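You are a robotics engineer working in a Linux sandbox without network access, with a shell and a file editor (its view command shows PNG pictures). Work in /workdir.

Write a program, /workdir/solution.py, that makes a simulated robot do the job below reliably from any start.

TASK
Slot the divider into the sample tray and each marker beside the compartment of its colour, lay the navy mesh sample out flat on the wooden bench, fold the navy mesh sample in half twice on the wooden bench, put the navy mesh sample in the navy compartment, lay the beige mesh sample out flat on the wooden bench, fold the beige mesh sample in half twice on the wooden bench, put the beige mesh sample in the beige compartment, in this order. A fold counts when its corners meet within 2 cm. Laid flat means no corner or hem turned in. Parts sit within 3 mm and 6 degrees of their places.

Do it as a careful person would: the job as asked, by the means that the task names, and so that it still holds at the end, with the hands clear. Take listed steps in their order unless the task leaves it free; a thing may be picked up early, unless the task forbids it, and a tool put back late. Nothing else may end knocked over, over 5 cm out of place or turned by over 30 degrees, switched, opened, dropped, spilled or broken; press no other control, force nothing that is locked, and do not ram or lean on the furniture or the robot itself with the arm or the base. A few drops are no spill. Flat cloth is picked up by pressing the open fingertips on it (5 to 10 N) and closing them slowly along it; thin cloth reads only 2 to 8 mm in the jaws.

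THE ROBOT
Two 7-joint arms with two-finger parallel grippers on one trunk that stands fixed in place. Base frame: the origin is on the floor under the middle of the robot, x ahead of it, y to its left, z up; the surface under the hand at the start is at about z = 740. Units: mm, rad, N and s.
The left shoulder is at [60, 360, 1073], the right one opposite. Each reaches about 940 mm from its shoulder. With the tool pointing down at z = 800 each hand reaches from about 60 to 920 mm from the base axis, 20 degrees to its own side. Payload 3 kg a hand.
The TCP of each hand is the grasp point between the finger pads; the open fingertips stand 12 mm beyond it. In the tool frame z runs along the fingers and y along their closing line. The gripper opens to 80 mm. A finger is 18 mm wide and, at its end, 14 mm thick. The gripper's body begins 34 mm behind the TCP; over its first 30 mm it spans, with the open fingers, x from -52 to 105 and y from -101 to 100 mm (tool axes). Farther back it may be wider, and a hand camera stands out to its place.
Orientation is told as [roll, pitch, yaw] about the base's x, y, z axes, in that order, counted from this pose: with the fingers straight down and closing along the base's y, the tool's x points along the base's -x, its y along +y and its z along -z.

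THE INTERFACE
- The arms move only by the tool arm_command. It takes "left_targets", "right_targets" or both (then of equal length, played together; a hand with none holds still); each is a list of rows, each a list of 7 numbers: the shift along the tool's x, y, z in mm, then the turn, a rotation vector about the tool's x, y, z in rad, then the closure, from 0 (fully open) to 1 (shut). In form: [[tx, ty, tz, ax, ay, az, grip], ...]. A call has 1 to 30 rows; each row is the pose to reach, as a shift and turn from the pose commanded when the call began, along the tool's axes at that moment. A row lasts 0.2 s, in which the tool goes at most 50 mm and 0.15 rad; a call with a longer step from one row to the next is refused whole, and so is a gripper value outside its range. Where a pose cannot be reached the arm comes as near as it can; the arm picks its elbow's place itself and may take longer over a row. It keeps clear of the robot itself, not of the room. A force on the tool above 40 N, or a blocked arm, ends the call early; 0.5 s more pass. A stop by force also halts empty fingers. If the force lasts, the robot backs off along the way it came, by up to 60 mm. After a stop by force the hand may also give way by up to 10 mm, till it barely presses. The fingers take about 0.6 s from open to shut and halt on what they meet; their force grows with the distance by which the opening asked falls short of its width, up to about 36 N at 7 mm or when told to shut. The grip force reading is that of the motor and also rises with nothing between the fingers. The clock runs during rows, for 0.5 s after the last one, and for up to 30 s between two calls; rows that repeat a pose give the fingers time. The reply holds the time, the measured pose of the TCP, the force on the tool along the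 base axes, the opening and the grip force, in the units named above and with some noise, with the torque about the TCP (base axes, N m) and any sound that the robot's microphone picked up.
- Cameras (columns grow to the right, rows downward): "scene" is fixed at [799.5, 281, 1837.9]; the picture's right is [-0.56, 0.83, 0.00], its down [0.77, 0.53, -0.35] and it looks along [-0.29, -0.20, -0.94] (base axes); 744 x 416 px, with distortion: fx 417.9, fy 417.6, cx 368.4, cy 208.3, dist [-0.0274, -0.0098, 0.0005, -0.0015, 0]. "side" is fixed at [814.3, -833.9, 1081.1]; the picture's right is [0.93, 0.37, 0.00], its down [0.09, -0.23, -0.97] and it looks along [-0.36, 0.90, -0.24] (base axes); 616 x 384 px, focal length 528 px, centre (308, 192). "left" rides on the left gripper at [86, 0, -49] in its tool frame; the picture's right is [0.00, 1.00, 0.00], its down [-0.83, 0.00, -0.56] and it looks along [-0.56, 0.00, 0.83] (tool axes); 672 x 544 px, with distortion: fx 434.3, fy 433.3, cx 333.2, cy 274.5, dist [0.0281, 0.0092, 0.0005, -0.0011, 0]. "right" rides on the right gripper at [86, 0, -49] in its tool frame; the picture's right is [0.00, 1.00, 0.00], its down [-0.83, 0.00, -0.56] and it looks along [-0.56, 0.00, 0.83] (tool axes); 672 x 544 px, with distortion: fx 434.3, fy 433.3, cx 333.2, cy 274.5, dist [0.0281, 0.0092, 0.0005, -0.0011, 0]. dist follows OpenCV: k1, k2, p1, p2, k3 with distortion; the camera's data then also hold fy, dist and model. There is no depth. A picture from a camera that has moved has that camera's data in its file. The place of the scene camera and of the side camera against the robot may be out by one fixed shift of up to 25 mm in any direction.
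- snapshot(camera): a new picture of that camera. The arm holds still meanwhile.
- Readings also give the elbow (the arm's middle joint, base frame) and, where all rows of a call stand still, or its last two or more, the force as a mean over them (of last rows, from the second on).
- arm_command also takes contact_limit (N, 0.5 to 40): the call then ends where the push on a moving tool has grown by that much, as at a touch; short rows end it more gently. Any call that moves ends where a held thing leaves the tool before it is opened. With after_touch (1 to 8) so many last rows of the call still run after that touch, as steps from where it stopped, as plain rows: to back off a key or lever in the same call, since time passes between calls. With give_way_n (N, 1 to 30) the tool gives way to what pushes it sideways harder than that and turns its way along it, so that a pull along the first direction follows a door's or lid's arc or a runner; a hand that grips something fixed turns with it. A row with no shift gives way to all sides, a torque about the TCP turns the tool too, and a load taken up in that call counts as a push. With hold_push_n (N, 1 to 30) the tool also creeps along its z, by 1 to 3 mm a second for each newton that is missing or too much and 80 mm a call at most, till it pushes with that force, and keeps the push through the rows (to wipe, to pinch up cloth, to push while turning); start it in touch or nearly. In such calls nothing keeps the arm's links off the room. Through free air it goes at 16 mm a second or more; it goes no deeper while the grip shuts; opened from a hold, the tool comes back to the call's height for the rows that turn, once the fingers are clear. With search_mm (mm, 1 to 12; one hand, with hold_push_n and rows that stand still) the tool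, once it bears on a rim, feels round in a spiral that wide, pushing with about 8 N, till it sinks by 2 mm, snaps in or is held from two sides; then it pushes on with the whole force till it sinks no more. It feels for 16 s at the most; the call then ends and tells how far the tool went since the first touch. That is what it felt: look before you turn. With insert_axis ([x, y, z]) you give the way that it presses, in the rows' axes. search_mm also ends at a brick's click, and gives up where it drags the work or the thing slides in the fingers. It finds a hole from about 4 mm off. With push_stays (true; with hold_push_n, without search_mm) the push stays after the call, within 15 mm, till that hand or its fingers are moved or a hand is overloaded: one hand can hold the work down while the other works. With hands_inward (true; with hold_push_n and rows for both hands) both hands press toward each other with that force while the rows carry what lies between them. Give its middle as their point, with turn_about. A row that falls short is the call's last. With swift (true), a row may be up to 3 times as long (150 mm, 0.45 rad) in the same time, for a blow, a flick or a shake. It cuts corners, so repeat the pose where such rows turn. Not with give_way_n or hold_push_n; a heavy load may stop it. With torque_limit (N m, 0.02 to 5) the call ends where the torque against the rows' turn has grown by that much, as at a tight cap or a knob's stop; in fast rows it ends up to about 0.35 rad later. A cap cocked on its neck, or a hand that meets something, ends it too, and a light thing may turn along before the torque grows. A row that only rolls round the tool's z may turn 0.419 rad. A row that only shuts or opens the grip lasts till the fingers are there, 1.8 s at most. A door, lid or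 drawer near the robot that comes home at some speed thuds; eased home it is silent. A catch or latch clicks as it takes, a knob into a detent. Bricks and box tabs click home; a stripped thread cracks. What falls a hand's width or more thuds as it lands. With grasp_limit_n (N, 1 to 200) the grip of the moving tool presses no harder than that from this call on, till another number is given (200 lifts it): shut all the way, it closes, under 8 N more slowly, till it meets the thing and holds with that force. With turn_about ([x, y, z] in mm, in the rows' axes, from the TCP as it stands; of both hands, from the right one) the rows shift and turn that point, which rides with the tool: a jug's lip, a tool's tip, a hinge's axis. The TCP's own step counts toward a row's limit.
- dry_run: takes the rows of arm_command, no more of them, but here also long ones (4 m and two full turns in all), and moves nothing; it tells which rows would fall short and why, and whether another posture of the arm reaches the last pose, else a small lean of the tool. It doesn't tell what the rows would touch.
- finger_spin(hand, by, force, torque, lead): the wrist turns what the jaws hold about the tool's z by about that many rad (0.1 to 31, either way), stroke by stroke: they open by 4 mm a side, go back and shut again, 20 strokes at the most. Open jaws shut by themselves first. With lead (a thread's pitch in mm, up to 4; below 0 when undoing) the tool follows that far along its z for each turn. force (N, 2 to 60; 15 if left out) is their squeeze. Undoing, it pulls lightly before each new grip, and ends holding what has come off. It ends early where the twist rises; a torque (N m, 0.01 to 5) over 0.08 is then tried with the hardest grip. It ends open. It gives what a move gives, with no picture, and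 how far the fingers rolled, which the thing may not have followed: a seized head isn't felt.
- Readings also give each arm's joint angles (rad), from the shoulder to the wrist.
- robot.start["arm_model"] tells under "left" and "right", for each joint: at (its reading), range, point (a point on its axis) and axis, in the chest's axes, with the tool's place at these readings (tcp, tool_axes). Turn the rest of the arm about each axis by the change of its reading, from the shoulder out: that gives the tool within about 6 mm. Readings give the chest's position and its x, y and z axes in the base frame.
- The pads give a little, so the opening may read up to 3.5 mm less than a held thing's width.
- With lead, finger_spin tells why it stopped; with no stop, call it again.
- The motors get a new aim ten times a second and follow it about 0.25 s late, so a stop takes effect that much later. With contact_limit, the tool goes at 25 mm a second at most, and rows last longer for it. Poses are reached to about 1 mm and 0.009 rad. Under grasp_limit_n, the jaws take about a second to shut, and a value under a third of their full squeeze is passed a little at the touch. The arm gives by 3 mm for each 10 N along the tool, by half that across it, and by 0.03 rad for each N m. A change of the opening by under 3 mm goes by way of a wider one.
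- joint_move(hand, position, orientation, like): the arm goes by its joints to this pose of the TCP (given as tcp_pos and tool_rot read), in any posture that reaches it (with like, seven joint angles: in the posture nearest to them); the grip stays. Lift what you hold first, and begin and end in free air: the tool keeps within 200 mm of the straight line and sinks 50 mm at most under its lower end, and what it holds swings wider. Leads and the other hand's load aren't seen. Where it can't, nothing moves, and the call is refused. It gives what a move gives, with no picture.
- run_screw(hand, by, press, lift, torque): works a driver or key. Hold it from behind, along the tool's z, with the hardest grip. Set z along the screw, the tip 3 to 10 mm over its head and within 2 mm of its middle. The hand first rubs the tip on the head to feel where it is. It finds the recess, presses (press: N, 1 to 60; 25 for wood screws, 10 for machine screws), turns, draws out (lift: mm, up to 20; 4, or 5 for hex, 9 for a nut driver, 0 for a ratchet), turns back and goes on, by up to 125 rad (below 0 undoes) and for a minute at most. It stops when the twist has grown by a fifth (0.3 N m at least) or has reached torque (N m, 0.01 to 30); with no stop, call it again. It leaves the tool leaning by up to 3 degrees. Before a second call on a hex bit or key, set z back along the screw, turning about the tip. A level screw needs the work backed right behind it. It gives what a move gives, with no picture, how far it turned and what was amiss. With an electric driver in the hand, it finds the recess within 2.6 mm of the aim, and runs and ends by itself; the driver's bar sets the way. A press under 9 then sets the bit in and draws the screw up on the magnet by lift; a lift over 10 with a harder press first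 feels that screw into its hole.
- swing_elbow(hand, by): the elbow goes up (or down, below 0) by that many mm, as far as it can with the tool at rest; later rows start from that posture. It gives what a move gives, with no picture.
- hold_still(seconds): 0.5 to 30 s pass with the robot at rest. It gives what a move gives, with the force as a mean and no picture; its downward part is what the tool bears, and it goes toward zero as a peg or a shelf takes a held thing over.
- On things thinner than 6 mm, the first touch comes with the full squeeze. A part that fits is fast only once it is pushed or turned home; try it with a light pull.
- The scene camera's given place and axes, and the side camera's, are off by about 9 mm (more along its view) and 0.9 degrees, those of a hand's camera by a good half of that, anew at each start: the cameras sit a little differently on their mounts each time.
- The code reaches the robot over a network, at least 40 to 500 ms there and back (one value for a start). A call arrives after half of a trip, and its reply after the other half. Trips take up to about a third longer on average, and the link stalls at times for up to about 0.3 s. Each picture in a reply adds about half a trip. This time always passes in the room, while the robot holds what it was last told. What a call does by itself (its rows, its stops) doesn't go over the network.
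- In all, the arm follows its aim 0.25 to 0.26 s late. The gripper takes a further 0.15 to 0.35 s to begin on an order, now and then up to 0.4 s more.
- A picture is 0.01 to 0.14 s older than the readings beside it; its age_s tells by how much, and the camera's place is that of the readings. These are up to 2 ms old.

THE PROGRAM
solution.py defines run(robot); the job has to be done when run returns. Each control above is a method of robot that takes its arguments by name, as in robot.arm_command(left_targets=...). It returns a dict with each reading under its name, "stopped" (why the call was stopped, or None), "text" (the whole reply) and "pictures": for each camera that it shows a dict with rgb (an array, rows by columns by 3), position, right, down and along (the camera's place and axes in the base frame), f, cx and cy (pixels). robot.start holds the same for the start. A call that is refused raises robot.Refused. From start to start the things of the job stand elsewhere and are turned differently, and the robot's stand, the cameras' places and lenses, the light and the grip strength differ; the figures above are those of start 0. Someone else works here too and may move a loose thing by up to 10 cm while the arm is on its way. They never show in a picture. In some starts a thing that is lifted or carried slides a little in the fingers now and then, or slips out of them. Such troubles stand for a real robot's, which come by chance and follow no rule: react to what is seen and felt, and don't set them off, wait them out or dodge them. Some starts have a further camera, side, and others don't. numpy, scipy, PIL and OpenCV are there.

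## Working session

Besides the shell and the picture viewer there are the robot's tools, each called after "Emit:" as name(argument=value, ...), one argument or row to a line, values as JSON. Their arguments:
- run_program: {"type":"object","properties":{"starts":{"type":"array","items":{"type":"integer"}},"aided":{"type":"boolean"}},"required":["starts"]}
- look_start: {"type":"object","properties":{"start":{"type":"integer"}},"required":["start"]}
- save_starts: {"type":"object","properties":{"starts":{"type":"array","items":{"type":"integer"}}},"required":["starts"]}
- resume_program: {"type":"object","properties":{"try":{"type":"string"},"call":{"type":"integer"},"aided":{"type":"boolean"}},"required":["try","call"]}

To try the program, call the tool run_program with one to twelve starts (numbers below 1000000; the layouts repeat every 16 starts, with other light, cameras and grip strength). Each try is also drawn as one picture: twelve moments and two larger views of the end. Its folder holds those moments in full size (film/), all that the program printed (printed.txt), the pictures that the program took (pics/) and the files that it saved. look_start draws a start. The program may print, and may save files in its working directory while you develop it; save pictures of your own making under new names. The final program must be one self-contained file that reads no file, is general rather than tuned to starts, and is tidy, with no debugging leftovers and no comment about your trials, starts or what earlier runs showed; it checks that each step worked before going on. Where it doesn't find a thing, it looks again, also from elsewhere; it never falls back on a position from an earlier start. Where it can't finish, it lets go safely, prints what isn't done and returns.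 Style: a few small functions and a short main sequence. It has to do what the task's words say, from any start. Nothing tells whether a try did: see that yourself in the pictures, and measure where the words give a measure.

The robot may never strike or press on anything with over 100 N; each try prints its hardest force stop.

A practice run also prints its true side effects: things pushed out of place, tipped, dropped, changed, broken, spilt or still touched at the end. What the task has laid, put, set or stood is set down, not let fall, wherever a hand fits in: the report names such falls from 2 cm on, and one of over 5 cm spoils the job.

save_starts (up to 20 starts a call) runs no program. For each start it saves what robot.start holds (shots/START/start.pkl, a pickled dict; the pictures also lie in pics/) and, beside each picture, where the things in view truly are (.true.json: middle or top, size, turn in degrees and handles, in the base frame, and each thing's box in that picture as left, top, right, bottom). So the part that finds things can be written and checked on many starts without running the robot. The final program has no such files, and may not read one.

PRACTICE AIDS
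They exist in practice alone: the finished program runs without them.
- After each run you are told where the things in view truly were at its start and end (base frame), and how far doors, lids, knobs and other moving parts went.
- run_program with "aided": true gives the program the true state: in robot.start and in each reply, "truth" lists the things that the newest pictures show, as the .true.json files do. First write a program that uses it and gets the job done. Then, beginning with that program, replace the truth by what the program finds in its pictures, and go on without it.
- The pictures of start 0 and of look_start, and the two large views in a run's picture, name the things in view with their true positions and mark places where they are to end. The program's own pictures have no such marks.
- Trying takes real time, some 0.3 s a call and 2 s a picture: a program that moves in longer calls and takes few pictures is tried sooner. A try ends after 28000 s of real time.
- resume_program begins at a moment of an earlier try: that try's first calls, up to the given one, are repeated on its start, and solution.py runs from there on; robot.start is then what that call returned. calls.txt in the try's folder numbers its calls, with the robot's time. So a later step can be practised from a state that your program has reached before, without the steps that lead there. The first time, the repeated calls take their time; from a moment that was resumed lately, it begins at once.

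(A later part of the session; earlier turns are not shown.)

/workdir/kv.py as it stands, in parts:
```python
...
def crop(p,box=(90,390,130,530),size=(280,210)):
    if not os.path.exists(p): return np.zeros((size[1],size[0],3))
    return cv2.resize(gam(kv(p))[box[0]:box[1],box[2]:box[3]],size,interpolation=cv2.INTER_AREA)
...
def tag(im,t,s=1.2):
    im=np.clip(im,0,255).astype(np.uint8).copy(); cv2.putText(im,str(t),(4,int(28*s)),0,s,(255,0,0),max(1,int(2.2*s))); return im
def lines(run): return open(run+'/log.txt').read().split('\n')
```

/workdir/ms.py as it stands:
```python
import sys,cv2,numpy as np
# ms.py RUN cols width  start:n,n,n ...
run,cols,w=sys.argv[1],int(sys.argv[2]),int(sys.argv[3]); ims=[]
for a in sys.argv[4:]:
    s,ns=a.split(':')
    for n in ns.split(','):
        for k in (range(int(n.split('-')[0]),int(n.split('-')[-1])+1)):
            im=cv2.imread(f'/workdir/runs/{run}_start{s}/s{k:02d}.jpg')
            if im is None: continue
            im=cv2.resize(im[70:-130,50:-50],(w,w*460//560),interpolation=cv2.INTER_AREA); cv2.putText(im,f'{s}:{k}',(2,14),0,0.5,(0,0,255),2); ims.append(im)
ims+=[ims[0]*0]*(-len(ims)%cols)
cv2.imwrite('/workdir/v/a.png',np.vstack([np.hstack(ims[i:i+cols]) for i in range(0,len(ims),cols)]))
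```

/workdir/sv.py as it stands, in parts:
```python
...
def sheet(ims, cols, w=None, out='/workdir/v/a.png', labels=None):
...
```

```bash
cd /workdir; cp -r lib lib_051; for d in runs/051_*; do echo "== ${d: -3} $(grep '^P ' $d/log.txt)"; grep -E "^(inspect 4|stowed|fold2|pinched .* 4$|STOWED|oblique)" $d/log.txt | python3 -c "
import sys,re
out=''
for l in sys.stdin:
    l=re.sub(r'-?\d+\.\d+',lambda m:str(round(float(m.group()))) if not l.startswith('pinch') else m.group(),l.strip()).replace(', ',',')
    if l.startswith('inspect'): w=l.split(); out+=' %s b%s e%s h%s t%s'%(w[2],w[4],w[6],w[8],w[-1])
    elif l.startswith('pinched'): out+=' P'+l.split()[1]
    elif l.startswith('fold2'): w=l.split(); out+=' F2 sides%s box%s'%(w[3],w[5])
    elif l.startswith('stowed'): w=l.split(); out+=' in%s at%s sides%s box%s'%(w[1],w[3],w[5],w[7])
    elif l.startswith('oblique'): out+=' ob'+l.split()[1]+'\n'
    else: out=out[:-1]+' OK\n'
print(out,end='')
"; done
```

```text
== 336 P 30 (73, 13, 76, 14)
 s07 b[0,8] e[-4,10] h9 t-1 F2 sides[152,191] box[193,156] ob1
 P[17.0] s10 b[4,8] e[-7,21] h17 t-3 in[87,109] at[-11,14] sides[155,188] box[190,157] ob2
 P[19.8] s12 b[15,11] e[14,5] h2 t3 in[81,98] at[-1,-6] sides[163,196] box[193,161] ob3 OK
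 s19 b[5,9] e[6,13] h9 t1 F2 sides[151,191] box[194,154] ob4
 P[17.5] s22 b[5,12] e[2,22] h3 t0 in[83,110] at[-2,10] sides[149,196] box[194,154] ob5 OK
== 337 P 42 (73, 13, 76, 14)
 s08 b[3,8] e[2,7] h13 t1 F2 sides[150,190] box[191,154] ob1
 P[16.6] s11 b[2,3] e[5,14] h23 t2 in[78,98] at[3,11] sides[155,180] box[184,156] ob2
 P[23.1] s13 b[3,-4] e[4,2] h27 t2 in[78,94] at[1,6] sides[159,176] box[182,161] ob3
 P[19.2] s15 b[4,-4] e[6,0] h23 t1 in[77,98] at[2,4] sides[158,176] box[183,159] ob4
 s41 b[1,4] e[-3,8] h5 t-1 F2 sides[153,190] box[194,156] ob5
== 338 P 30 (73, 10, 78, 16)
 s15 b[5,6] e[5,7] h5 t0 F2 sides[152,192] box[193,155] ob1
 P[14.5] s18 b[-1,7] e[-5,25] h13 t-5 in[87,111] at[-2,18] sides[152,189] box[190,156] ob2 OK
 s27 b[5,13] e[-3,25] h2 t-5 F2 sides[151,193] box[195,154] ob3
 P[16.4] s30 b[5,14] e[2,17] h12 t0 in[81,96] at[-3,3] sides[154,190] box[192,156] ob4 OK
== 339 P 42 (73, 10, 78, 16)
 s06 b[-1,8] e[-5,13] h4 t0 F2 sides[150,189] box[191,156] ob1
 P[15.1] s09 b[-2,7] e[2,16] h22 t5 in[81,101] at[4,10] sides[154,186] box[188,158] ob2
 P[19.6] s11 b[15,12] e[10,8] h2 t1 in[83,97] at[-5,-4] sides[162,194] box[191,160] ob3 OK
 s17 b[5,13] e[9,13] h15 t2 F2 sides[150,190] box[192,151] ob4
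 P[16.1] s20 b[4,11] e[17,7] h16 t7 in[84,96] at[13,-2] sides[153,183] box[187,154] ob5
 P[19.8] s22 b[5,10] e[2,14] h22 t-1 in[82,93] at[-3,4] sides[157,185] box[184,158] ob6
 P[17.9] s24 b[5,11] e[-9,15] h2 t-8 in[91,103] at[-13,5] sides[150,193] box[192,154] ob7 OK
== 340 P 30 (73, 13, 76, 14)
 s10 b[0,9] e[0,13] h6 t0 F2 sides[154,193] box[194,156] ob1
 P[15.8] s13 b[8,8] e[9,7] h3 t4 in[89,110] at[2,-1] sides[159,194] box[193,159] ob2 OK
 s20 b[8,13] e[3,13] h8 t-1 F2 sides[150,196] box[197,155] ob3
 P[16.6] s23 b[5,13] e[4,23] h11 t-3 in[84,106] at[-1,10] sides[152,192] box[194,156] ob4 OK
== 341 P 42 (73, 13, 76, 14)
 s19 b[3,8] e[-3,9] h5 t-2 F2 sides[152,192] box[192,155] ob1
 P[16.0] s22 b[-1,7] e[5,10] h3 t4 in[78,95] at[6,3] sides[151,186] box[188,157] ob2 OK
 s28 b[6,9] e[2,10] h8 t-5 F2 sides[161,192] box[192,161] ob3
 P[16.5] s31 b[4,23] e[-4,31] h15 t-3 in[102,102] at[-7,8] sides[159,193] box[186,183] ob4
 P[12.8] s32 b[5,20] e[14,25] h18 t7 P[16.4] s34 b[6,19] e[-4,15] h13 t7 in[94,100] at[-9,-5] sides[160,190] box[189,161] ob5 OK
== 342 P 30 (73, 10, 78, 16)
 s15 b[-2,8] e[-5,8] h9 t0 F2 sides[148,191] box[193,157] ob1
 P[14.7] s18 b[-2,15] e[6,15] h11 t3 in[75,102] at[8,0] sides[152,188] box[190,158] ob2 OK
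 s43 b[5,12] e[-3,20] h3 t-3 F2 sides[154,192] box[194,156] ob3
== 343 P 42 (73, 10, 78, 16)
 s06 b[-1,7] e[0,15] h7 t0 F2 sides[155,191] box[194,156] ob1
 P[16.0] s09 b[-2,11] e[7,10] h2 t3 in[82,103] at[9,-1] sides[154,194] box[193,158] ob2 OK
 s16 b[5,12] e[5,19] h7 t1 F2 sides[155,192] box[194,156] ob3
 P[18.1] s19 b[-4,27] e[1,22] h2 t3 in[87,112] at[6,-5] sides[152,207] box[204,155] ob4
 P[17.8] s21 b[14,12] e[17,10] h2 t1 in[83,114] at[3,-2] sides[152,206] box[205,157] ob5
 P[17.9] s23 b[6,7] e[1,11] h3 t-1 in[83,113] at[-5,4] sides[153,200] box[202,157] ob6
 s44 b[4,7] e[6,9] h6 t2 F2 sides[150,192] box[193,158] ob7
 P[17.6] s47 b[7,8] e[15,17] h17 t5 in[78,108] at[7,10] sides[153,190] box[195,156] ob8
 P[22.7] s49 b[-18,64] e[-20,46] h2 t6 in[82,108] at[-1,-18] sides[167,195] box[192,166] ob9
 P[18.9] s51 b[21,21] e[27,5] h4 t12 in[95,111] at[9,-15] sides[178,195] box[197,179] ob10
== 344 P 30 (73, 13, 76, 14)
 s10 b[-1,8] e[-3,7] h4 t-2 F2 sides[151,192] box[195,157] ob1
 P[12.7] s12 b[0,5] e[0,9] h3 t-1 P[11.8] s13 b[0,5] e[0,12] h3 t-2 P[15.4] s15 b[1,6] e[9,4] h12 t9 in[96,105] at[8,-2] sides[155,190] box[194,161] ob2 OK
 s21 b[5,9] e[3,11] h9 t-2 F2 sides[153,190] box[194,154] ob3
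 P[15.5] s24 b[5,8] e[7,17] h11 t1 in[79,117] at[2,9] sides[152,196] box[198,155] ob4 OK
== 345 P 42 (73, 13, 76, 14)
 s11 b[0,6] e[-4,10] h5 t-1 F2 sides[151,190] box[192,157] ob1
 P[16.9] s14 b[6,5] e[13,-1] h4 t9 in[96,105] at[8,-5] sides[155,189] box[194,158] ob2 OK
 s20 b[4,9] e[3,8] h8 t1 F2 sides[152,194] box[194,157] ob3
 P[16.4] s23 b[5,4] e[9,21] h17 t5 in[95,114] at[3,17] sides[177,185] box[196,176] ob4
 P[14.3] s25 b[5,4] e[3,17] h30 t-1 in[94,106] at[-2,13] sides[169,185] box[199,174] ob5
 P[16.5] s27 b[6,5] e[6,8] h26 t-8 in[98,110] at[1,3] sides[157,201] box[211,165] ob6
 s48 b[4,10] e[3,15] h8 t-1 F2 sides[151,200] box[201,158] ob7
 P[16.9] s51 b[3,11] e[7,19] h29 t4 in[93,108] at[4,8] sides[153,182] box[192,159] ob8
 P[18.0] s53 b[6,4] e[19,7] h12 t5 in[86,103] at[12,5] sides[154,183] box[192,158] ob9 OK
== 346 P 30 (73, 10, 78, 16)
 s06 b[0,9] e[-8,11] h8 t-3 F2 sides[155,191] box[191,157] ob1
 P[16.5] s09 b[-3,11] e[-4,18] h14 t0 in[80,99] at[-1,7] sides[154,186] box[191,158] ob2 OK
 s16 b[19,9] e[10,10] h9 t1 F2 sides[159,194] box[192,152] ob3
 P[16.9] s19 b[9,5] e[32,8] h18 t8 in[89,112] at[23,7] sides[152,176] box[197,154] ob4
 P[22.3] s21 b[8,5] e[2,17] h24 t-2 in[83,95] at[-6,12] sides[157,172] box[182,159] ob5
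 P[23.2] s23 b[10,6] e[6,12] h22 t-1 in[82,102] at[-4,7] sides[159,173] box[183,160] ob6
 s32 b[5,9] e[-1,15] h4 t-2 F2 sides[152,192] box[193,158] ob7
 P[15.6] s35 b[5,11] e[0,18] h3 t0 in[85,114] at[-5,6] sides[151,195] box[200,157] ob8 OK
== 347 P 42 (73, 10, 78, 16)
 s06 b[10,6] e[11,7] h7 t4 F2 sides[155,193] box[196,155] ob1
 P[17.3] s09 b[3,7] e[7,20] h13 t-4 in[86,106] at[6,13] sides[152,190] box[193,158] ob2 OK
 s16 b[7,10] e[2,14] h5 t0 F2 sides[152,193] box[192,153] ob3
 P[13.7] s18 b[8,4] e[1,20] h9 t-3 P[21.3] s20 b[20,5] e[3,18] h14 t-5 in[92,108] at[-16,15] sides[165,191] box[193,167] ob4 OK
```

```bash
cd /workdir; cat > t41.py <<'E'
# obliques of chosen starts: t41.py RUN cols w starts...
exec(open('kv.py').read()); import sys
ims=[]
for k in sys.argv[4:]:
    r=f'runs/{sys.argv[1]}_start{k}'
    for l in lines(r):
        if l.startswith('oblique'):
            n=int(l.split()[1]); ims.append(tag(crop(f'{r}/ob{n:02d}.pkl',(130,380,150,520),(296,200)),r[-3:]+' ob%d'%n,0.7))
sheet(ims,int(sys.argv[2]),w=int(sys.argv[3])); print(len(ims))
E
python3 t41.py 051 6 296 336 337 338 339 340 341 342
```

```text
33
```

View /workdir/v/a.png

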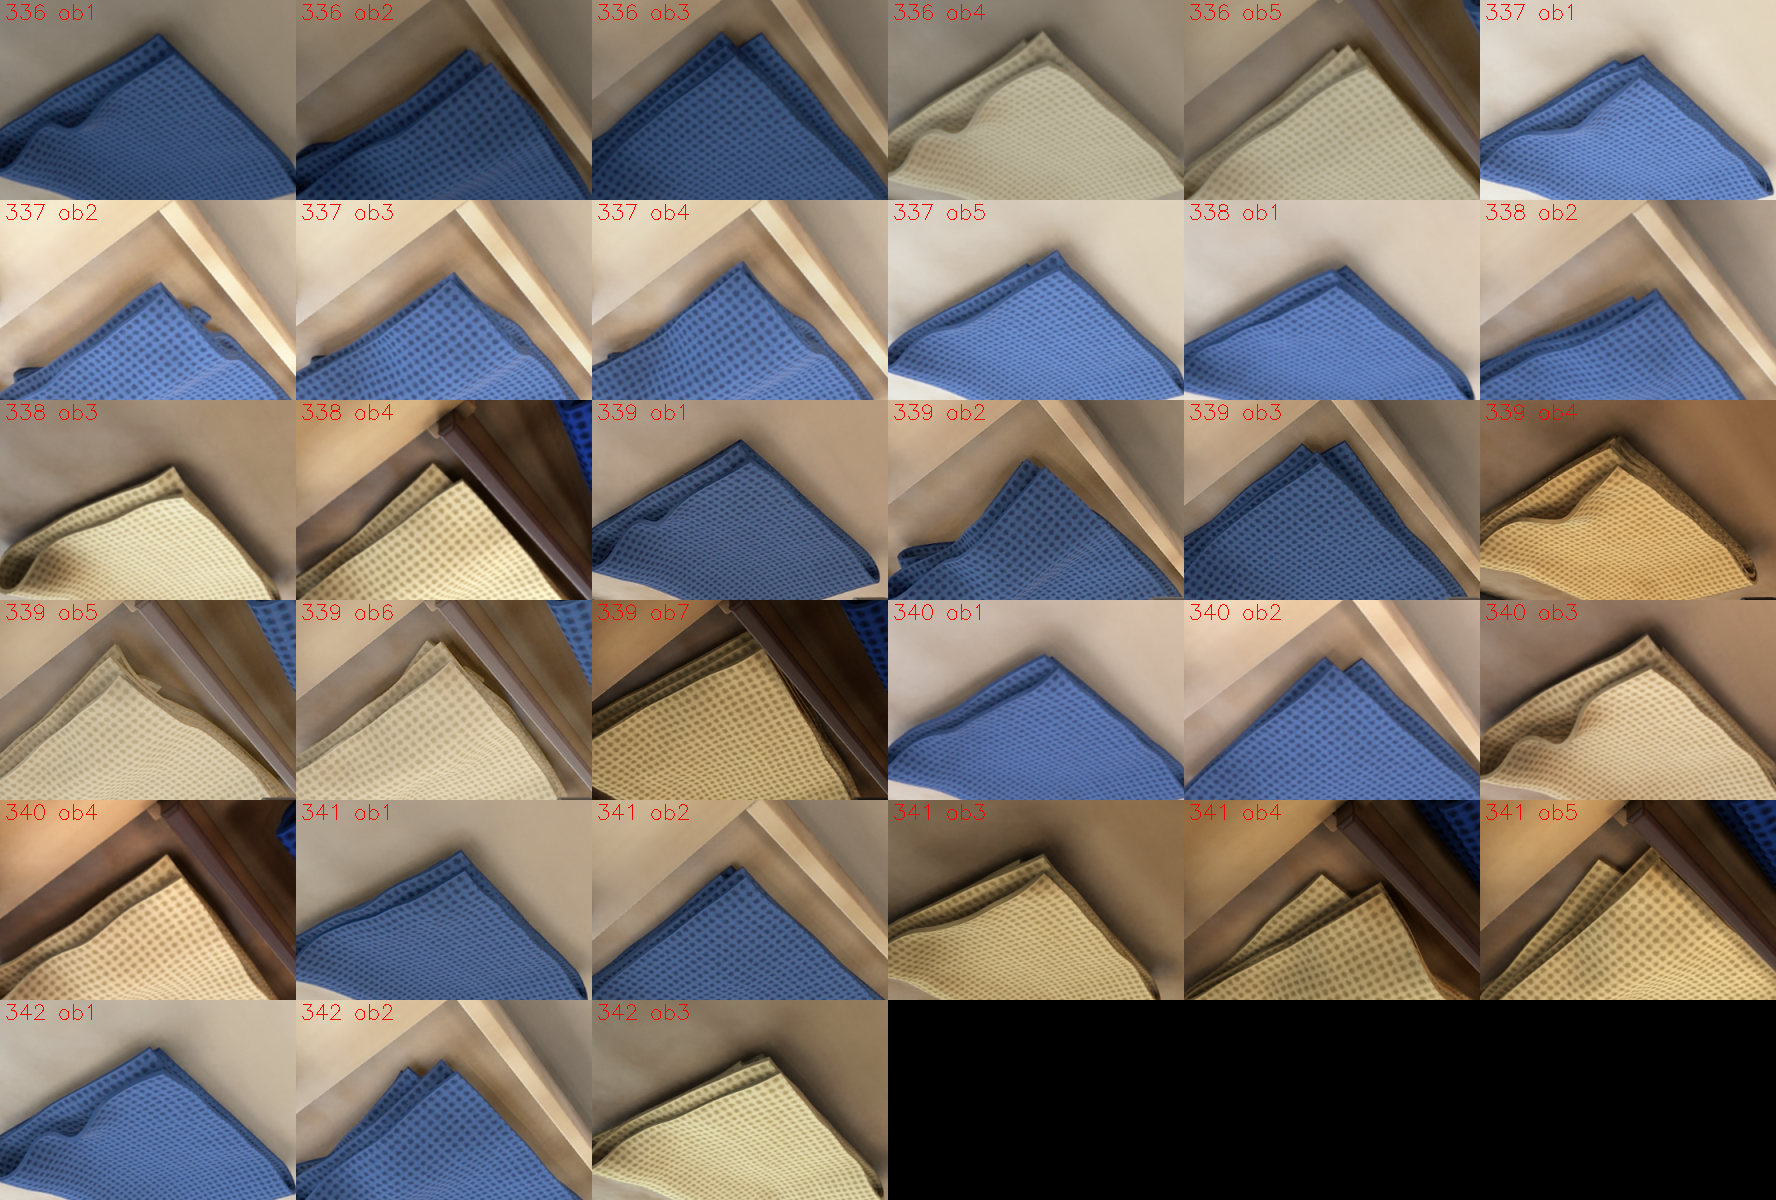

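```bash
cd /workdir; for f in 30 42; do echo "free $f"; for d in runs/051_*; do grep -q "^P $f" $d/log.txt && grep -E "^spring \[.*,|^fold1" $d/log.txt | sed 's/^fold1.*/|/;s/spring //' | tr -d '\n '; done; echo; done; echo fold2;  for d in runs/051_*; do grep -E "^spring \[[^,]*$|^fold2" $d/log.txt | sed 's/^fold2.*/|/;s/spring //' | tr -d '\n '; done; echo; grep -h "^inspect 2" runs/051_*/log.txt | sed 's/\.0\b//g' | awk '{printf "%s%s/%s%s/%s  ", $5,$6,$8,$9,$11; if (NR%2==0) printf "| "}'; cat > t42.py <<'E'
# first stows: hang photo + top view
exec(open('kv.py').read()); import sys
ims=[]
for r in sorted(glob.glob(f'runs/{sys.argv[1]}_*')):
    L=[l for l in lines(r) if not l.startswith('  #')]; first=False
    for i,l in enumerate(L):
        if l.startswith('STACK'): first=True
        if l.startswith('see'): n=l.split()[1]
        if l.startswith('stowed') and first:
            first=False; ob=int(L[i+1].split()[1])
            a=crop(f'{r}/hang{ob:02d}.pkl',(150,544,100,570),(180,150)); b=cv2.resize(cv2.imread(f'{r}/{n}.jpg')[210:450,190:470,::-1],(175,150),interpolation=cv2.INTER_AREA)
            ims.append(tag(np.hstack([a,b]),r[-3:]+' ob%d'%ob,0.55))
sheet(ims,5); print(len(ims))
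E
python3 t42.py 051
```

```text
free 30
[0.1,0.0][0.0,0.2]|[0.0,0.0]|[0.0,0.1][0.1,0.0]|[0.0,0.0]|[0.0,0.1][0.0,0.1]|[0.0,0.0]|[0.0,0.0]|[0.1,2.9][0.3,0.0][0.1,3.6][0.0,3.3][0.0,3.4][0.0,3.5][0.2,0.0]|[0.0,0.1][0.0,0.1]|[0.1,0.1][0.1,0.3]|[0.2,0.0][0.0,0.2]|[0.0,0.0][0.1,0.1]|[0.0,0.0][0.3,0.0]|
free 42
[0.2,0.1]|[0.2,0.1][0.2,0.0]|[0.2,0.1][0.0,0.0]|[0.0,0.1][0.0,0.1]|[0.0,0.1][0.0,0.0]|[0.1,0.2][0.0,0.1]|[0.0,0.3][0.0,0.0]|[0.0,0.0][0.0,0.2]|[0.0,0.0][0.0,0.1][0.0,0.0]|[0.1,0.2][0.2,0.0]|[0.0,0.2][0.0,0.0]|[0.0,0.0][0.3,0.2]|[0.3,0.0][0.0,0.1]|[0.1,0.0][0.0,0.0]|
fold2
[4.7][0.2]|[4.9][0.0]|[4.8][0.1]|[4.7][0.5]|[4.4][2.1]|[4.2][0.0]|[4.8][0.0]|[4.7][0.0]|[5.0][2.7][1.7]|[4.7][0.1]|[5.2][3.6][0.0]|[4.9][0.0]|[4.3][0.0]|[4.4][0.3]|[4.5][0.3]|[4.9][2.0]|[4.5][2.5][0.3]|[4.4][0.1]|[4.4][0.0]|[4.8][0.0]|[4.7][0.1]|[4.9][0.0]|[4.8][0.0]|[4.9][0.2]|[4.7][0.1]|[4.6][0.1]|[4.9][1.9]|
[-2,9]/[-4,10]/7  [8,0]/[9,-1]/4  | [4,12]/[-3,11]/6  [12,4]/[10,-0]/4  | [1,9]/[-3,10]/7  [12,-4]/[12,-11]/4  | [1,8]/[-3,8]/5  [17,-1]/[16,-8]/4  | [-1,12]/[-5,11]/7  [15,3]/[15,-2]/7  | [6,12]/[-0,10]/9  [5,6]/[-1,6]/5  | [-0,6]/[-2,6]/5  [6,-4]/[5,-4]/4  | [5,7]/[1,8]/6  [6,4]/[5,1]/4  | [-2,11]/[-6,11]/6  [13,-1]/[12,-4]/5  | [4,13]/[-4,12]/5  [7,5]/[9,-2]/5  | [-1,4]/[-5,5]/5  [12,-0]/[12,-6]/5  | [4,11]/[-6,8]/6  [13,6]/[13,-2]/5  | [-0,9]/[-1,9]/7  [10,1]/[10,-5]/4  | [5,10]/[2,10]/7  [13,5]/[12,1]/4  | [0,8]/[-4,8]/6  [15,0]/[13,-4]/4  | [5,13]/[-1,13]/7  [15,6]/[14,2]/5  | [6,10]/[2,10]/5  [17,5]/[14,0]/4  | [0,12]/[-2,11]/9  [12,-1]/[11,-3]/4  | [4,12]/[-2,12]/8  [11,4]/[9,0]/5  | [-1,10]/[-4,9]/6  [10,2]/[12,-4]/3  | [5,12]/[-2,13]/6  [16,6]/[15,-0]/4  | [4,11]/[1,10]/5  [16,5]/[16,-0]/4  | [4,5]/[3,5]/6  [8,3]/[8,4]/4  | [6,14]/[-6,13]/7  [6,5]/[10,-1]/5  | [5,8]/[5,8]/6  [11,4]/[10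,4]/4  | [-1,12]/[-12,12]/6  [18,2]/[17,-5]/4  | [4,12]/[-2,13]/6  [6,5]/[10,-0]/5  | 25
```

View /workdir/v/a.png

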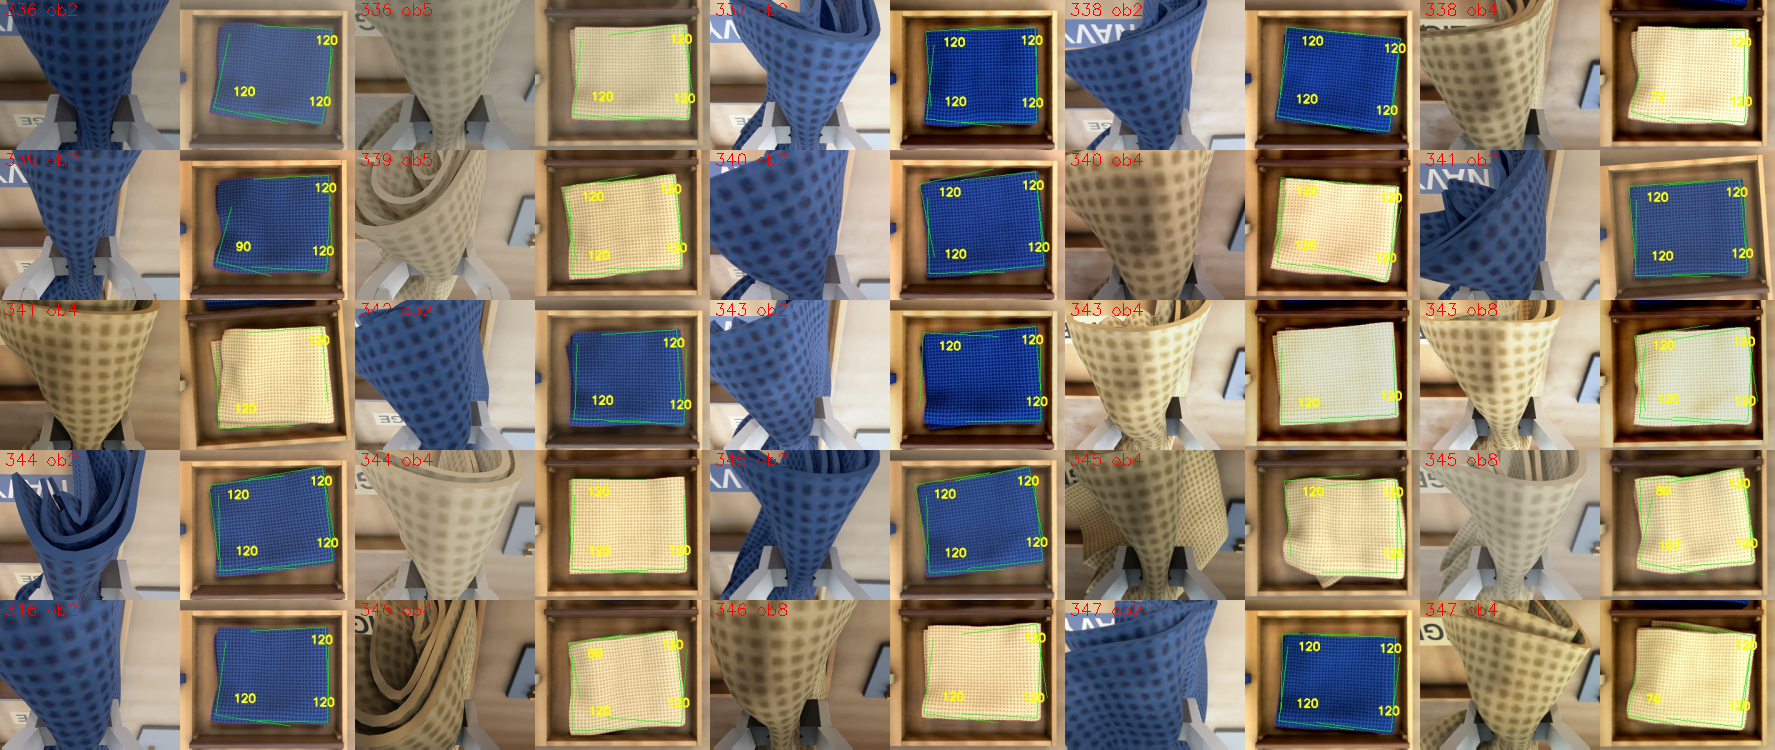

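```bash
cd /workdir; grep -n -v "snap" runs/051_start341/log.txt | grep -B14 -A3 "39.8, 47.8" | cut -c1-230; grep -E "tray_|^zone" runs/051_start341/log.txt runs/051_start337/log.txt; grep -E "^  #.*(force|block)" runs/051_start337/log.txt | grep -v "touch" | cut -c1-250; python3 ms.py 051 7 250 341:5-11 337:21-27 337:33-36
```

```text
384:  #313 arm_c 1s t=575  l [486.0, -10.7, 1153.5] f[0.0, 0.1, -0.7] w79.9
386:  #315 arm_c 1s t=577  l [491.7, 87.3, 1156.5] f[0.4, -0.2, 0.8] w79.9
388:see s09 navy 79527 True [522.0, -14.0] 387 240 102.6 [112, 120, 120] 
389:lay hem -1 0
390:  #317 joint 3s t=581  l [384.7, 486.8, 1119.9] f[-0.9, 0.0, -0.8] w79.9
391:  #318 joint 2s t=583  l [406.9, 164.9, 959.9] f[-1.0, 0.7, 0.2] w79.9
392:  #319 joint 3s t=586  r [496.3, -246.8, 959.6] f[-0.1, 0.0, -0.1] w79.8
393:  #320 arm_c 1s t=588  l [387.9, 113.4, 871.5] f[-0.1, 0.6, -0.5] w79.9 r [453.5, -192.8, 870.8] f[-0.9, -0.7, 0.9] w79.8
395:still left [0.38, 0.49]
397:still right [0.64, 4.13]
398:  #323 arm_c 2s t=590  l [389.4, 110.4, 785.1] f[0.6, 0.5, -0.1] w50.1 r [455.6, -193.3, 785.5] f[-0.1, -0.6, -1.1] w49.6
399:  #324 arm_c 1s t=591 stopped in row 3 (right hand): the force on the tool changed by as much as was asked; the commanded pose now lies on the row's line, as far along as the tool go l [389.0, 110.8, 781.6] f[-0.1, 0.0, 0.7] w
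400:  #325 arm_c 2s t=592  l [389.2, 109.9, 772.9] f[0.4, 1.0, 0.4] w50.1 r [456.3, -193.9, 782.5] f[-1.5, -0.8, 6.1] w49.6
401:  #326 arm_c 1s t=593 stopped in row 3 (right hand): the force on the tool passed its limit at 40 N (the readings are from after the stop); the commanded pose is now the measured one l [388.9, 108.3, 770.7] f[0.1, 0.6, -0.3] w
402:pinched [39.8, 47.8] [[389.0, 108.0, 771.0], [456.0, -194.0, 782.0]] 6 1
403:  #327 arm_c 2s t=596  l [388.7, 108.1, 766.0] f[0.1, -0.9, 0.0] w0.0 r [456.2, -194.4, 776.8] f[0.2, -0.1, -0.3] w0.2
404:  #328 arm_c 8s t=599  l [383.2, 126.3, 755.2] f[-0.7, -0.2, 4.4] w50.0 r [460.2, -210.8, 771.0] f[-2.1, 4.8, 2.8] w49.0
405:  #329 arm_c 3s t=599  l [383.3, 126.1, 755.4] f[0.0, -0.6, 4.0] w49.5 r [460.2, -210.8, 770.9] f[-2.4, 3.8, 2.7] w49.0
runs/051_start341/log.txt:tray_in 0.6 0.89
runs/051_start341/log.txt:tray_near 0.87 [0.94, 0.31, 0.0]
runs/051_start341/log.txt:tray_near 0.91 [-1.28, -1.23, 0.0]
runs/051_start341/log.txt:tray_near 0.8 [-1.52, 0.96, 0.0]
runs/051_start341/log.txt:tray_near 0.78 [-1.16, -0.95, 0.0]
runs/051_start341/log.txt:zone 265.066 21.817 0.059
runs/051_start341/log.txt:tray_near 0.13 [11.28, -2.9, 0.0]
runs/051_start341/log.txt:tray_near 0.83 [15.0, -50.72, 0.0]
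runs/051_start341/log.txt:tray_near 0.74 [-0.47, -0.11, 0.0]
runs/051_start341/log.txt:tray_near 0.64 [-0.23, -0.11, 0.0]
runs/051_start337/log.txt:tray_in 0.6 0.9
runs/051_start337/log.txt:tray_near 0.78 [0.34, -0.71, 0.0]
runs/051_start337/log.txt:tray_near 0.91 [-1.7, 3.7, 0.0]
runs/051_start337/log.txt:tray_near 0.79 [-1.25, -0.29, 0.0]
runs/051_start337/log.txt:tray_near 0.85 [-1.42, 2.26, 0.0]
runs/051_start337/log.txt:zone 312.552 -70.647 0.0
runs/051_start337/log.txt:tray_near 0.87 [-1.86, 2.16, 0.0]
runs/051_start337/log.txt:tray_near 0.01 [14.08, 8.62, 0.0]
runs/051_start337/log.txt:tray_near 0.23 [-64.03, -133.93, 0.0]
runs/051_start337/log.txt:tray_near 0.02 [22.97, 7.53, 0.0]
runs/051_start337/log.txt:tray_near 0.3 [33.71, -133.08, 0.0]
runs/051_start337/log.txt:tray_near 0.03 [16.81, 14.53, 0.0]
runs/051_start337/log.txt:tray_near 0.4 [39.66, -133.23, 0.0]
  #45 arm_c 4s t=80 stopped in row 11 (right hand): the force on the tool changed by as much as was asked; the commanded pose now lies on the row's line, as far along as the tool g r [596.1, -374.4, 793.8] f[-0.1, 0.1, 0.0] w7.8
  #54 arm_c 2s t=102 stopped in row 7 (right hand): the force on the tool changed by as much as was asked; the commanded pose now lies on the row's line, as far along as the tool go r [601.6, -333.6, 794.4] f[-0.3, 0.0, 0.1] w1.2
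  #59 arm_c 2s t=109 stopped in row 7 (right hand): the force on the tool changed by as much as was asked; the commanded pose now lies on the row's line, as far along as the tool go r [602.5, -504.4, 794.1] f[0.4, -0.8, 1.5] w1.2
  #92 arm_c 3s t=166 stopped in row 9 (right hand): the force on the tool changed by as much as was asked; the commanded pose now lies on the row's line, as far along as the tool go r [496.6, -566.7, 804.5] f[-0.7, -0.6, 0.8] w14.0
  #100 arm_c 2s t=185 stopped in row 7 (right hand): the force on the tool changed by as much as was asked; the commanded pose now lies on the row's line, as far along as the tool go r [499.9, -567.9, 810.4] f[0.5, 0.1, -1.0] w1.8
  #150 arm_c 4s t=268 stopped in row 10 (right hand): the force on the tool changed by as much as was asked; the commanded pose now lies on the row's line, as far along as the tool g r [693.5, -563.6, 802.9] f[-0.2, -0.4, 0.3] w13.8
  #158 arm_c 2s t=288 stopped in row 7 (right hand): the force on the tool changed by as much as was asked; the commanded pose now lies on the row's line, as far along as the tool go r [696.9, -563.9, 810.1] f[-0.6, -0.1, -0.5] w2.0
  #179 arm_c 7s t=317 stopped in row 6 (left hand): the force on the tool changed by as much as was asked; the commanded pose now lies on the row's line, as far along as the tool got l [481.2, 328.4, 758.7] f[-1.4, 0.1, 1.9] w56.0 r [426.6, 107.3, 75
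  #183 arm_c 25s t=330 stopped in row 20 (right hand): the force on the tool changed by as much as was asked; the commanded pose now lies on the row's line, as far along as the tool g l [378.9, 136.5, 1128.7] f[-0.1, -2.7, 0.2] w4.9 r [380.6, -223.2,
  #209 arm_c 6s t=371 stopped in row 6 (left hand): the force on the tool changed by as much as was asked; the commanded pose now lies on the row's line, as far along as the tool got l [514.1, 45.0, 758.7] f[-0.2, -0.4, 1.3] w49.7 r [673.7, -140.5, 7
  #235 arm_c 5s t=427 stopped in row 4 (right hand): the force on the tool changed by as much as was asked; the commanded pose now lies on the row's line, as far along as the tool go l [380.5, 118.9, 1128.2] f[0.9, -2.1, -0.4] w4.3 r [381.1, -206.8, 
  #336 arm_c 5s t=596 stopped in row 6 (right hand): the force on the tool changed by as much as was asked; the commanded pose now lies on the row's line, as far along as the tool go r [539.2, -135.8, 764.7] f[0.8, 0.5, 3.2] w75.5
  #368 arm_c 5s t=643 stopped in row 5 (right hand): the force on the tool changed by as much as was asked; the commanded pose now lies on the row's line, as far along as the tool go r [492.3, -441.6, 770.2] f[-0.1, -0.6, 1.6] w76.1
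  #400 arm_c 6s t=688 stopped in row 5 (right hand): the force on the tool changed by as much as was asked; the commanded pose now lies on the row's line, as far along as the tool go r [489.2, -445.7, 770.1] f[-0.4, -2.0, 2.8] w78.7
  #439 arm_c 5s t=739 stopped in row 5 (right hand): the force on the tool changed by as much as was asked; the commanded pose now lies on the row's line, as far along as the tool go r [483.5, -401.8, 771.0] f[-0.4, -0.3, 2.9] w46.2
  #459 arm_c 5s t=782 stopped in row 6 (right hand): the force on the tool changed by as much as was asked; the commanded pose now lies on the row's line, as far along as the tool go r [470.5, -56.7, 765.4] f[-0.7, -0.1, 0.3] w49.7
  #479 arm_c 6s t=818 stopped in row 6 (right hand): the force on the tool changed by as much as was asked; the commanded pose now lies on the row's line, as far along as the tool go r [622.3, -60.6, 758.5] f[-0.5, -0.1, 1.8] w49.6
  #523 arm_c 5s t=902 stopped in row 6 (right hand): the force on the tool changed by as much as was asked; the commanded pose now lies on the row's line, as far along as the tool go l [548.5, 168.7, 758.5] f[-0.3, 0.7, 1.4] w50.0 r [434.1, -131.6, 7
  #545 arm_c 5s t=942 stopped in row 6 (right hand): the force on the tool changed by as much as was asked; the commanded pose now lies on the row's line, as far along as the tool go l [553.8, 133.1, 758.8] f[-0.4, -0.1, 0.3] w56.1 r [437.9, -135.3, 
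  #567 arm_c 5s t=984 stopped in row 6 (right hand): the force on the tool changed by as much as was asked; the commanded pose now lies on the row's line, as far along as the tool go l [567.9, 91.4, 758.4] f[0.0, -0.2, 0.5] w56.0 r [444.9, -135.7, 75
  #589 arm_c 5s t=1024 stopped in row 6 (left hand): the force on the tool changed by as much as was asked; the commanded pose now lies on the row's line, as far along as the tool got l [512.3, 117.5, 758.5] f[-0.6, 1.1, 2.3] w55.8 r [452.7, -139.4, 
  #593 arm_c 7s t=1034 stopped in row 7 (left hand): the force on the tool changed by as much as was asked; the commanded pose now lies on the row's line, as far along as the tool got l [379.9, 101.6, 1127.9] f[-0.8, -2.9, -0.6] w8.2 r [380.8, -189.6
  #612 arm_c 6s t=1067 stopped in row 6 (right hand): the force on the tool changed by as much as was asked; the commanded pose now lies on the row's line, as far along as the tool go l [506.9, 76.2, 765.8] f[-0.2, 0.5, 0.0] w50.2 r [611.7, -157.6, 7
  #616 arm_c 9s t=1078 stopped in row 10 (left hand): the force on the tool changed by as much as was asked; the commanded pose now lies on the row's line, as far along as the tool go l [380.3, 110.0, 1128.7] f[-0.2, -2.2, -0.3] w4.4 r [380.7, -197.0
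  #635 arm_c 3s t=1112 stopped in row 3 (right hand): the force on the tool changed by as much as was asked; the commanded pose now lies on the row's line, as far along as the tool go l [467.4, 15.5, 781.4] f[0.0, 1.2, 0.3] w49.3 r [564.3, -249.7, 78
  #657 arm_c 2s t=1149 stopped in row 2 (right hand): the force on the tool changed by as much as was asked; the commanded pose now lies on the row's line, as far along as the tool go l [459.3, 18.0, 781.4] f[0.7, -0.2, 0.3] w50.3 r [565.9, -268.0, 7
  #659 arm_c 2s t=1151 stopped in row 3 (right hand): the force on the tool passed its limit at 40 N (the readings are from after the stop); the commanded pose is now the measured one l [460.0, 17.0, 770.0] f[-0.3, -0.2, 0.5] w39.8 r [566.5, -267.4, 
  #678 arm_c 2s t=1182 stopped in row 3 (right hand): the force on the tool passed its limit at 40 N (the readings are from after the stop); the commanded pose is now the measured one l [457.7, -12.7, 781.6] f[0.1, -0.4, -0.5] w49.8 r [570.2, -299.5,
  #700 arm_c 1s t=1219 stopped in row 3 (right hand): the force on the tool passed its limit at 40 N (the readings are from after the stop); the commanded pose is now the measured one l [455.6, -30.8, 780.2] f[-0.2, -0.1, 0.5] w50.1 r [574.1, -314.9,
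  #722 arm_c 1s t=1254 stopped in row 3 (right hand): the force on the tool changed by as much as was asked; the commanded pose now lies on the row's line, as far along as the tool go l [453.8, -48.4, 779.9] f[-0.3, 0.0, 0.8] w50.1 r [579.4, -328.3, 
  #744 arm_c 1s t=1291 stopped in row 3 (right hand): the force on the tool passed its limit at 40 N (the readings are from after the stop); the commanded pose is now the measured one l [450.6, -63.6, 782.6] f[0.6, -0.3, -0.2] w50.2 r [585.3, -339.2,
  #766 arm_c 1s t=1326 stopped in row 3 (right hand): the force on the tool changed by as much as was asked; the commanded pose now lies on the row's line, as far along as the tool go l [447.6, -77.6, 780.5] f[0.3, -0.3, -0.1] w49.8 r [589.7, -354.1,
  #788 arm_c 1s t=1364 stopped in row 3 (right hand): the force on the tool passed its limit at 40 N (the readings are from after the stop); the commanded pose is now the measured one l [448.5, -94.5, 782.0] f[0.7, 0.9, -0.3] w50.1 r [594.2, -367.5, 
  #810 arm_c 1s t=1400 stopped in row 2 (right hand): the force on the tool changed by as much as was asked; the commanded pose now lies on the row's line, as far along as the tool go l [446.0, -109.8, 782.6] f[-0.3, -0.2, -0.6] w50.1 r [598.4, -380.
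  #832 arm_c 1s t=1435 stopped in row 3 (right hand): the force on the tool changed by as much as was asked; the commanded pose now lies on the row's line, as far along as the tool go l [446.7, -126.5, 782.4] f[0.0, 0.3, 0.2] w49.8 r [602.8, -393.3, 
  #854 arm_c 1s t=1472 stopped in row 3 (right hand): the force on the tool changed by as much as was asked; the commanded pose now lies on the row's line, as far along as the tool go l [446.2, -140.0, 780.6] f[-1.3, 0.8, -1.1] w50.0 r [605.5, -402.4
  #880 arm_c 3s t=1522 stopped in row 4 (right hand): the force on the tool changed by as much as was asked; the commanded pose now lies on the row's line, as far along as the tool go l [379.1, 86.5, 1127.1] f[-0.1, -2.5, 0.6] w5.8 r [377.6, -172.5, 
  #965 arm_c 3s t=1665 stopped in row 6 (left hand): the force on the tool changed by as much as was asked; the commanded pose now lies on the row's line, as far along as the tool got l [522.2, 152.5, 758.8] f[-0.8, 0.6, 1.2] w61.8
```

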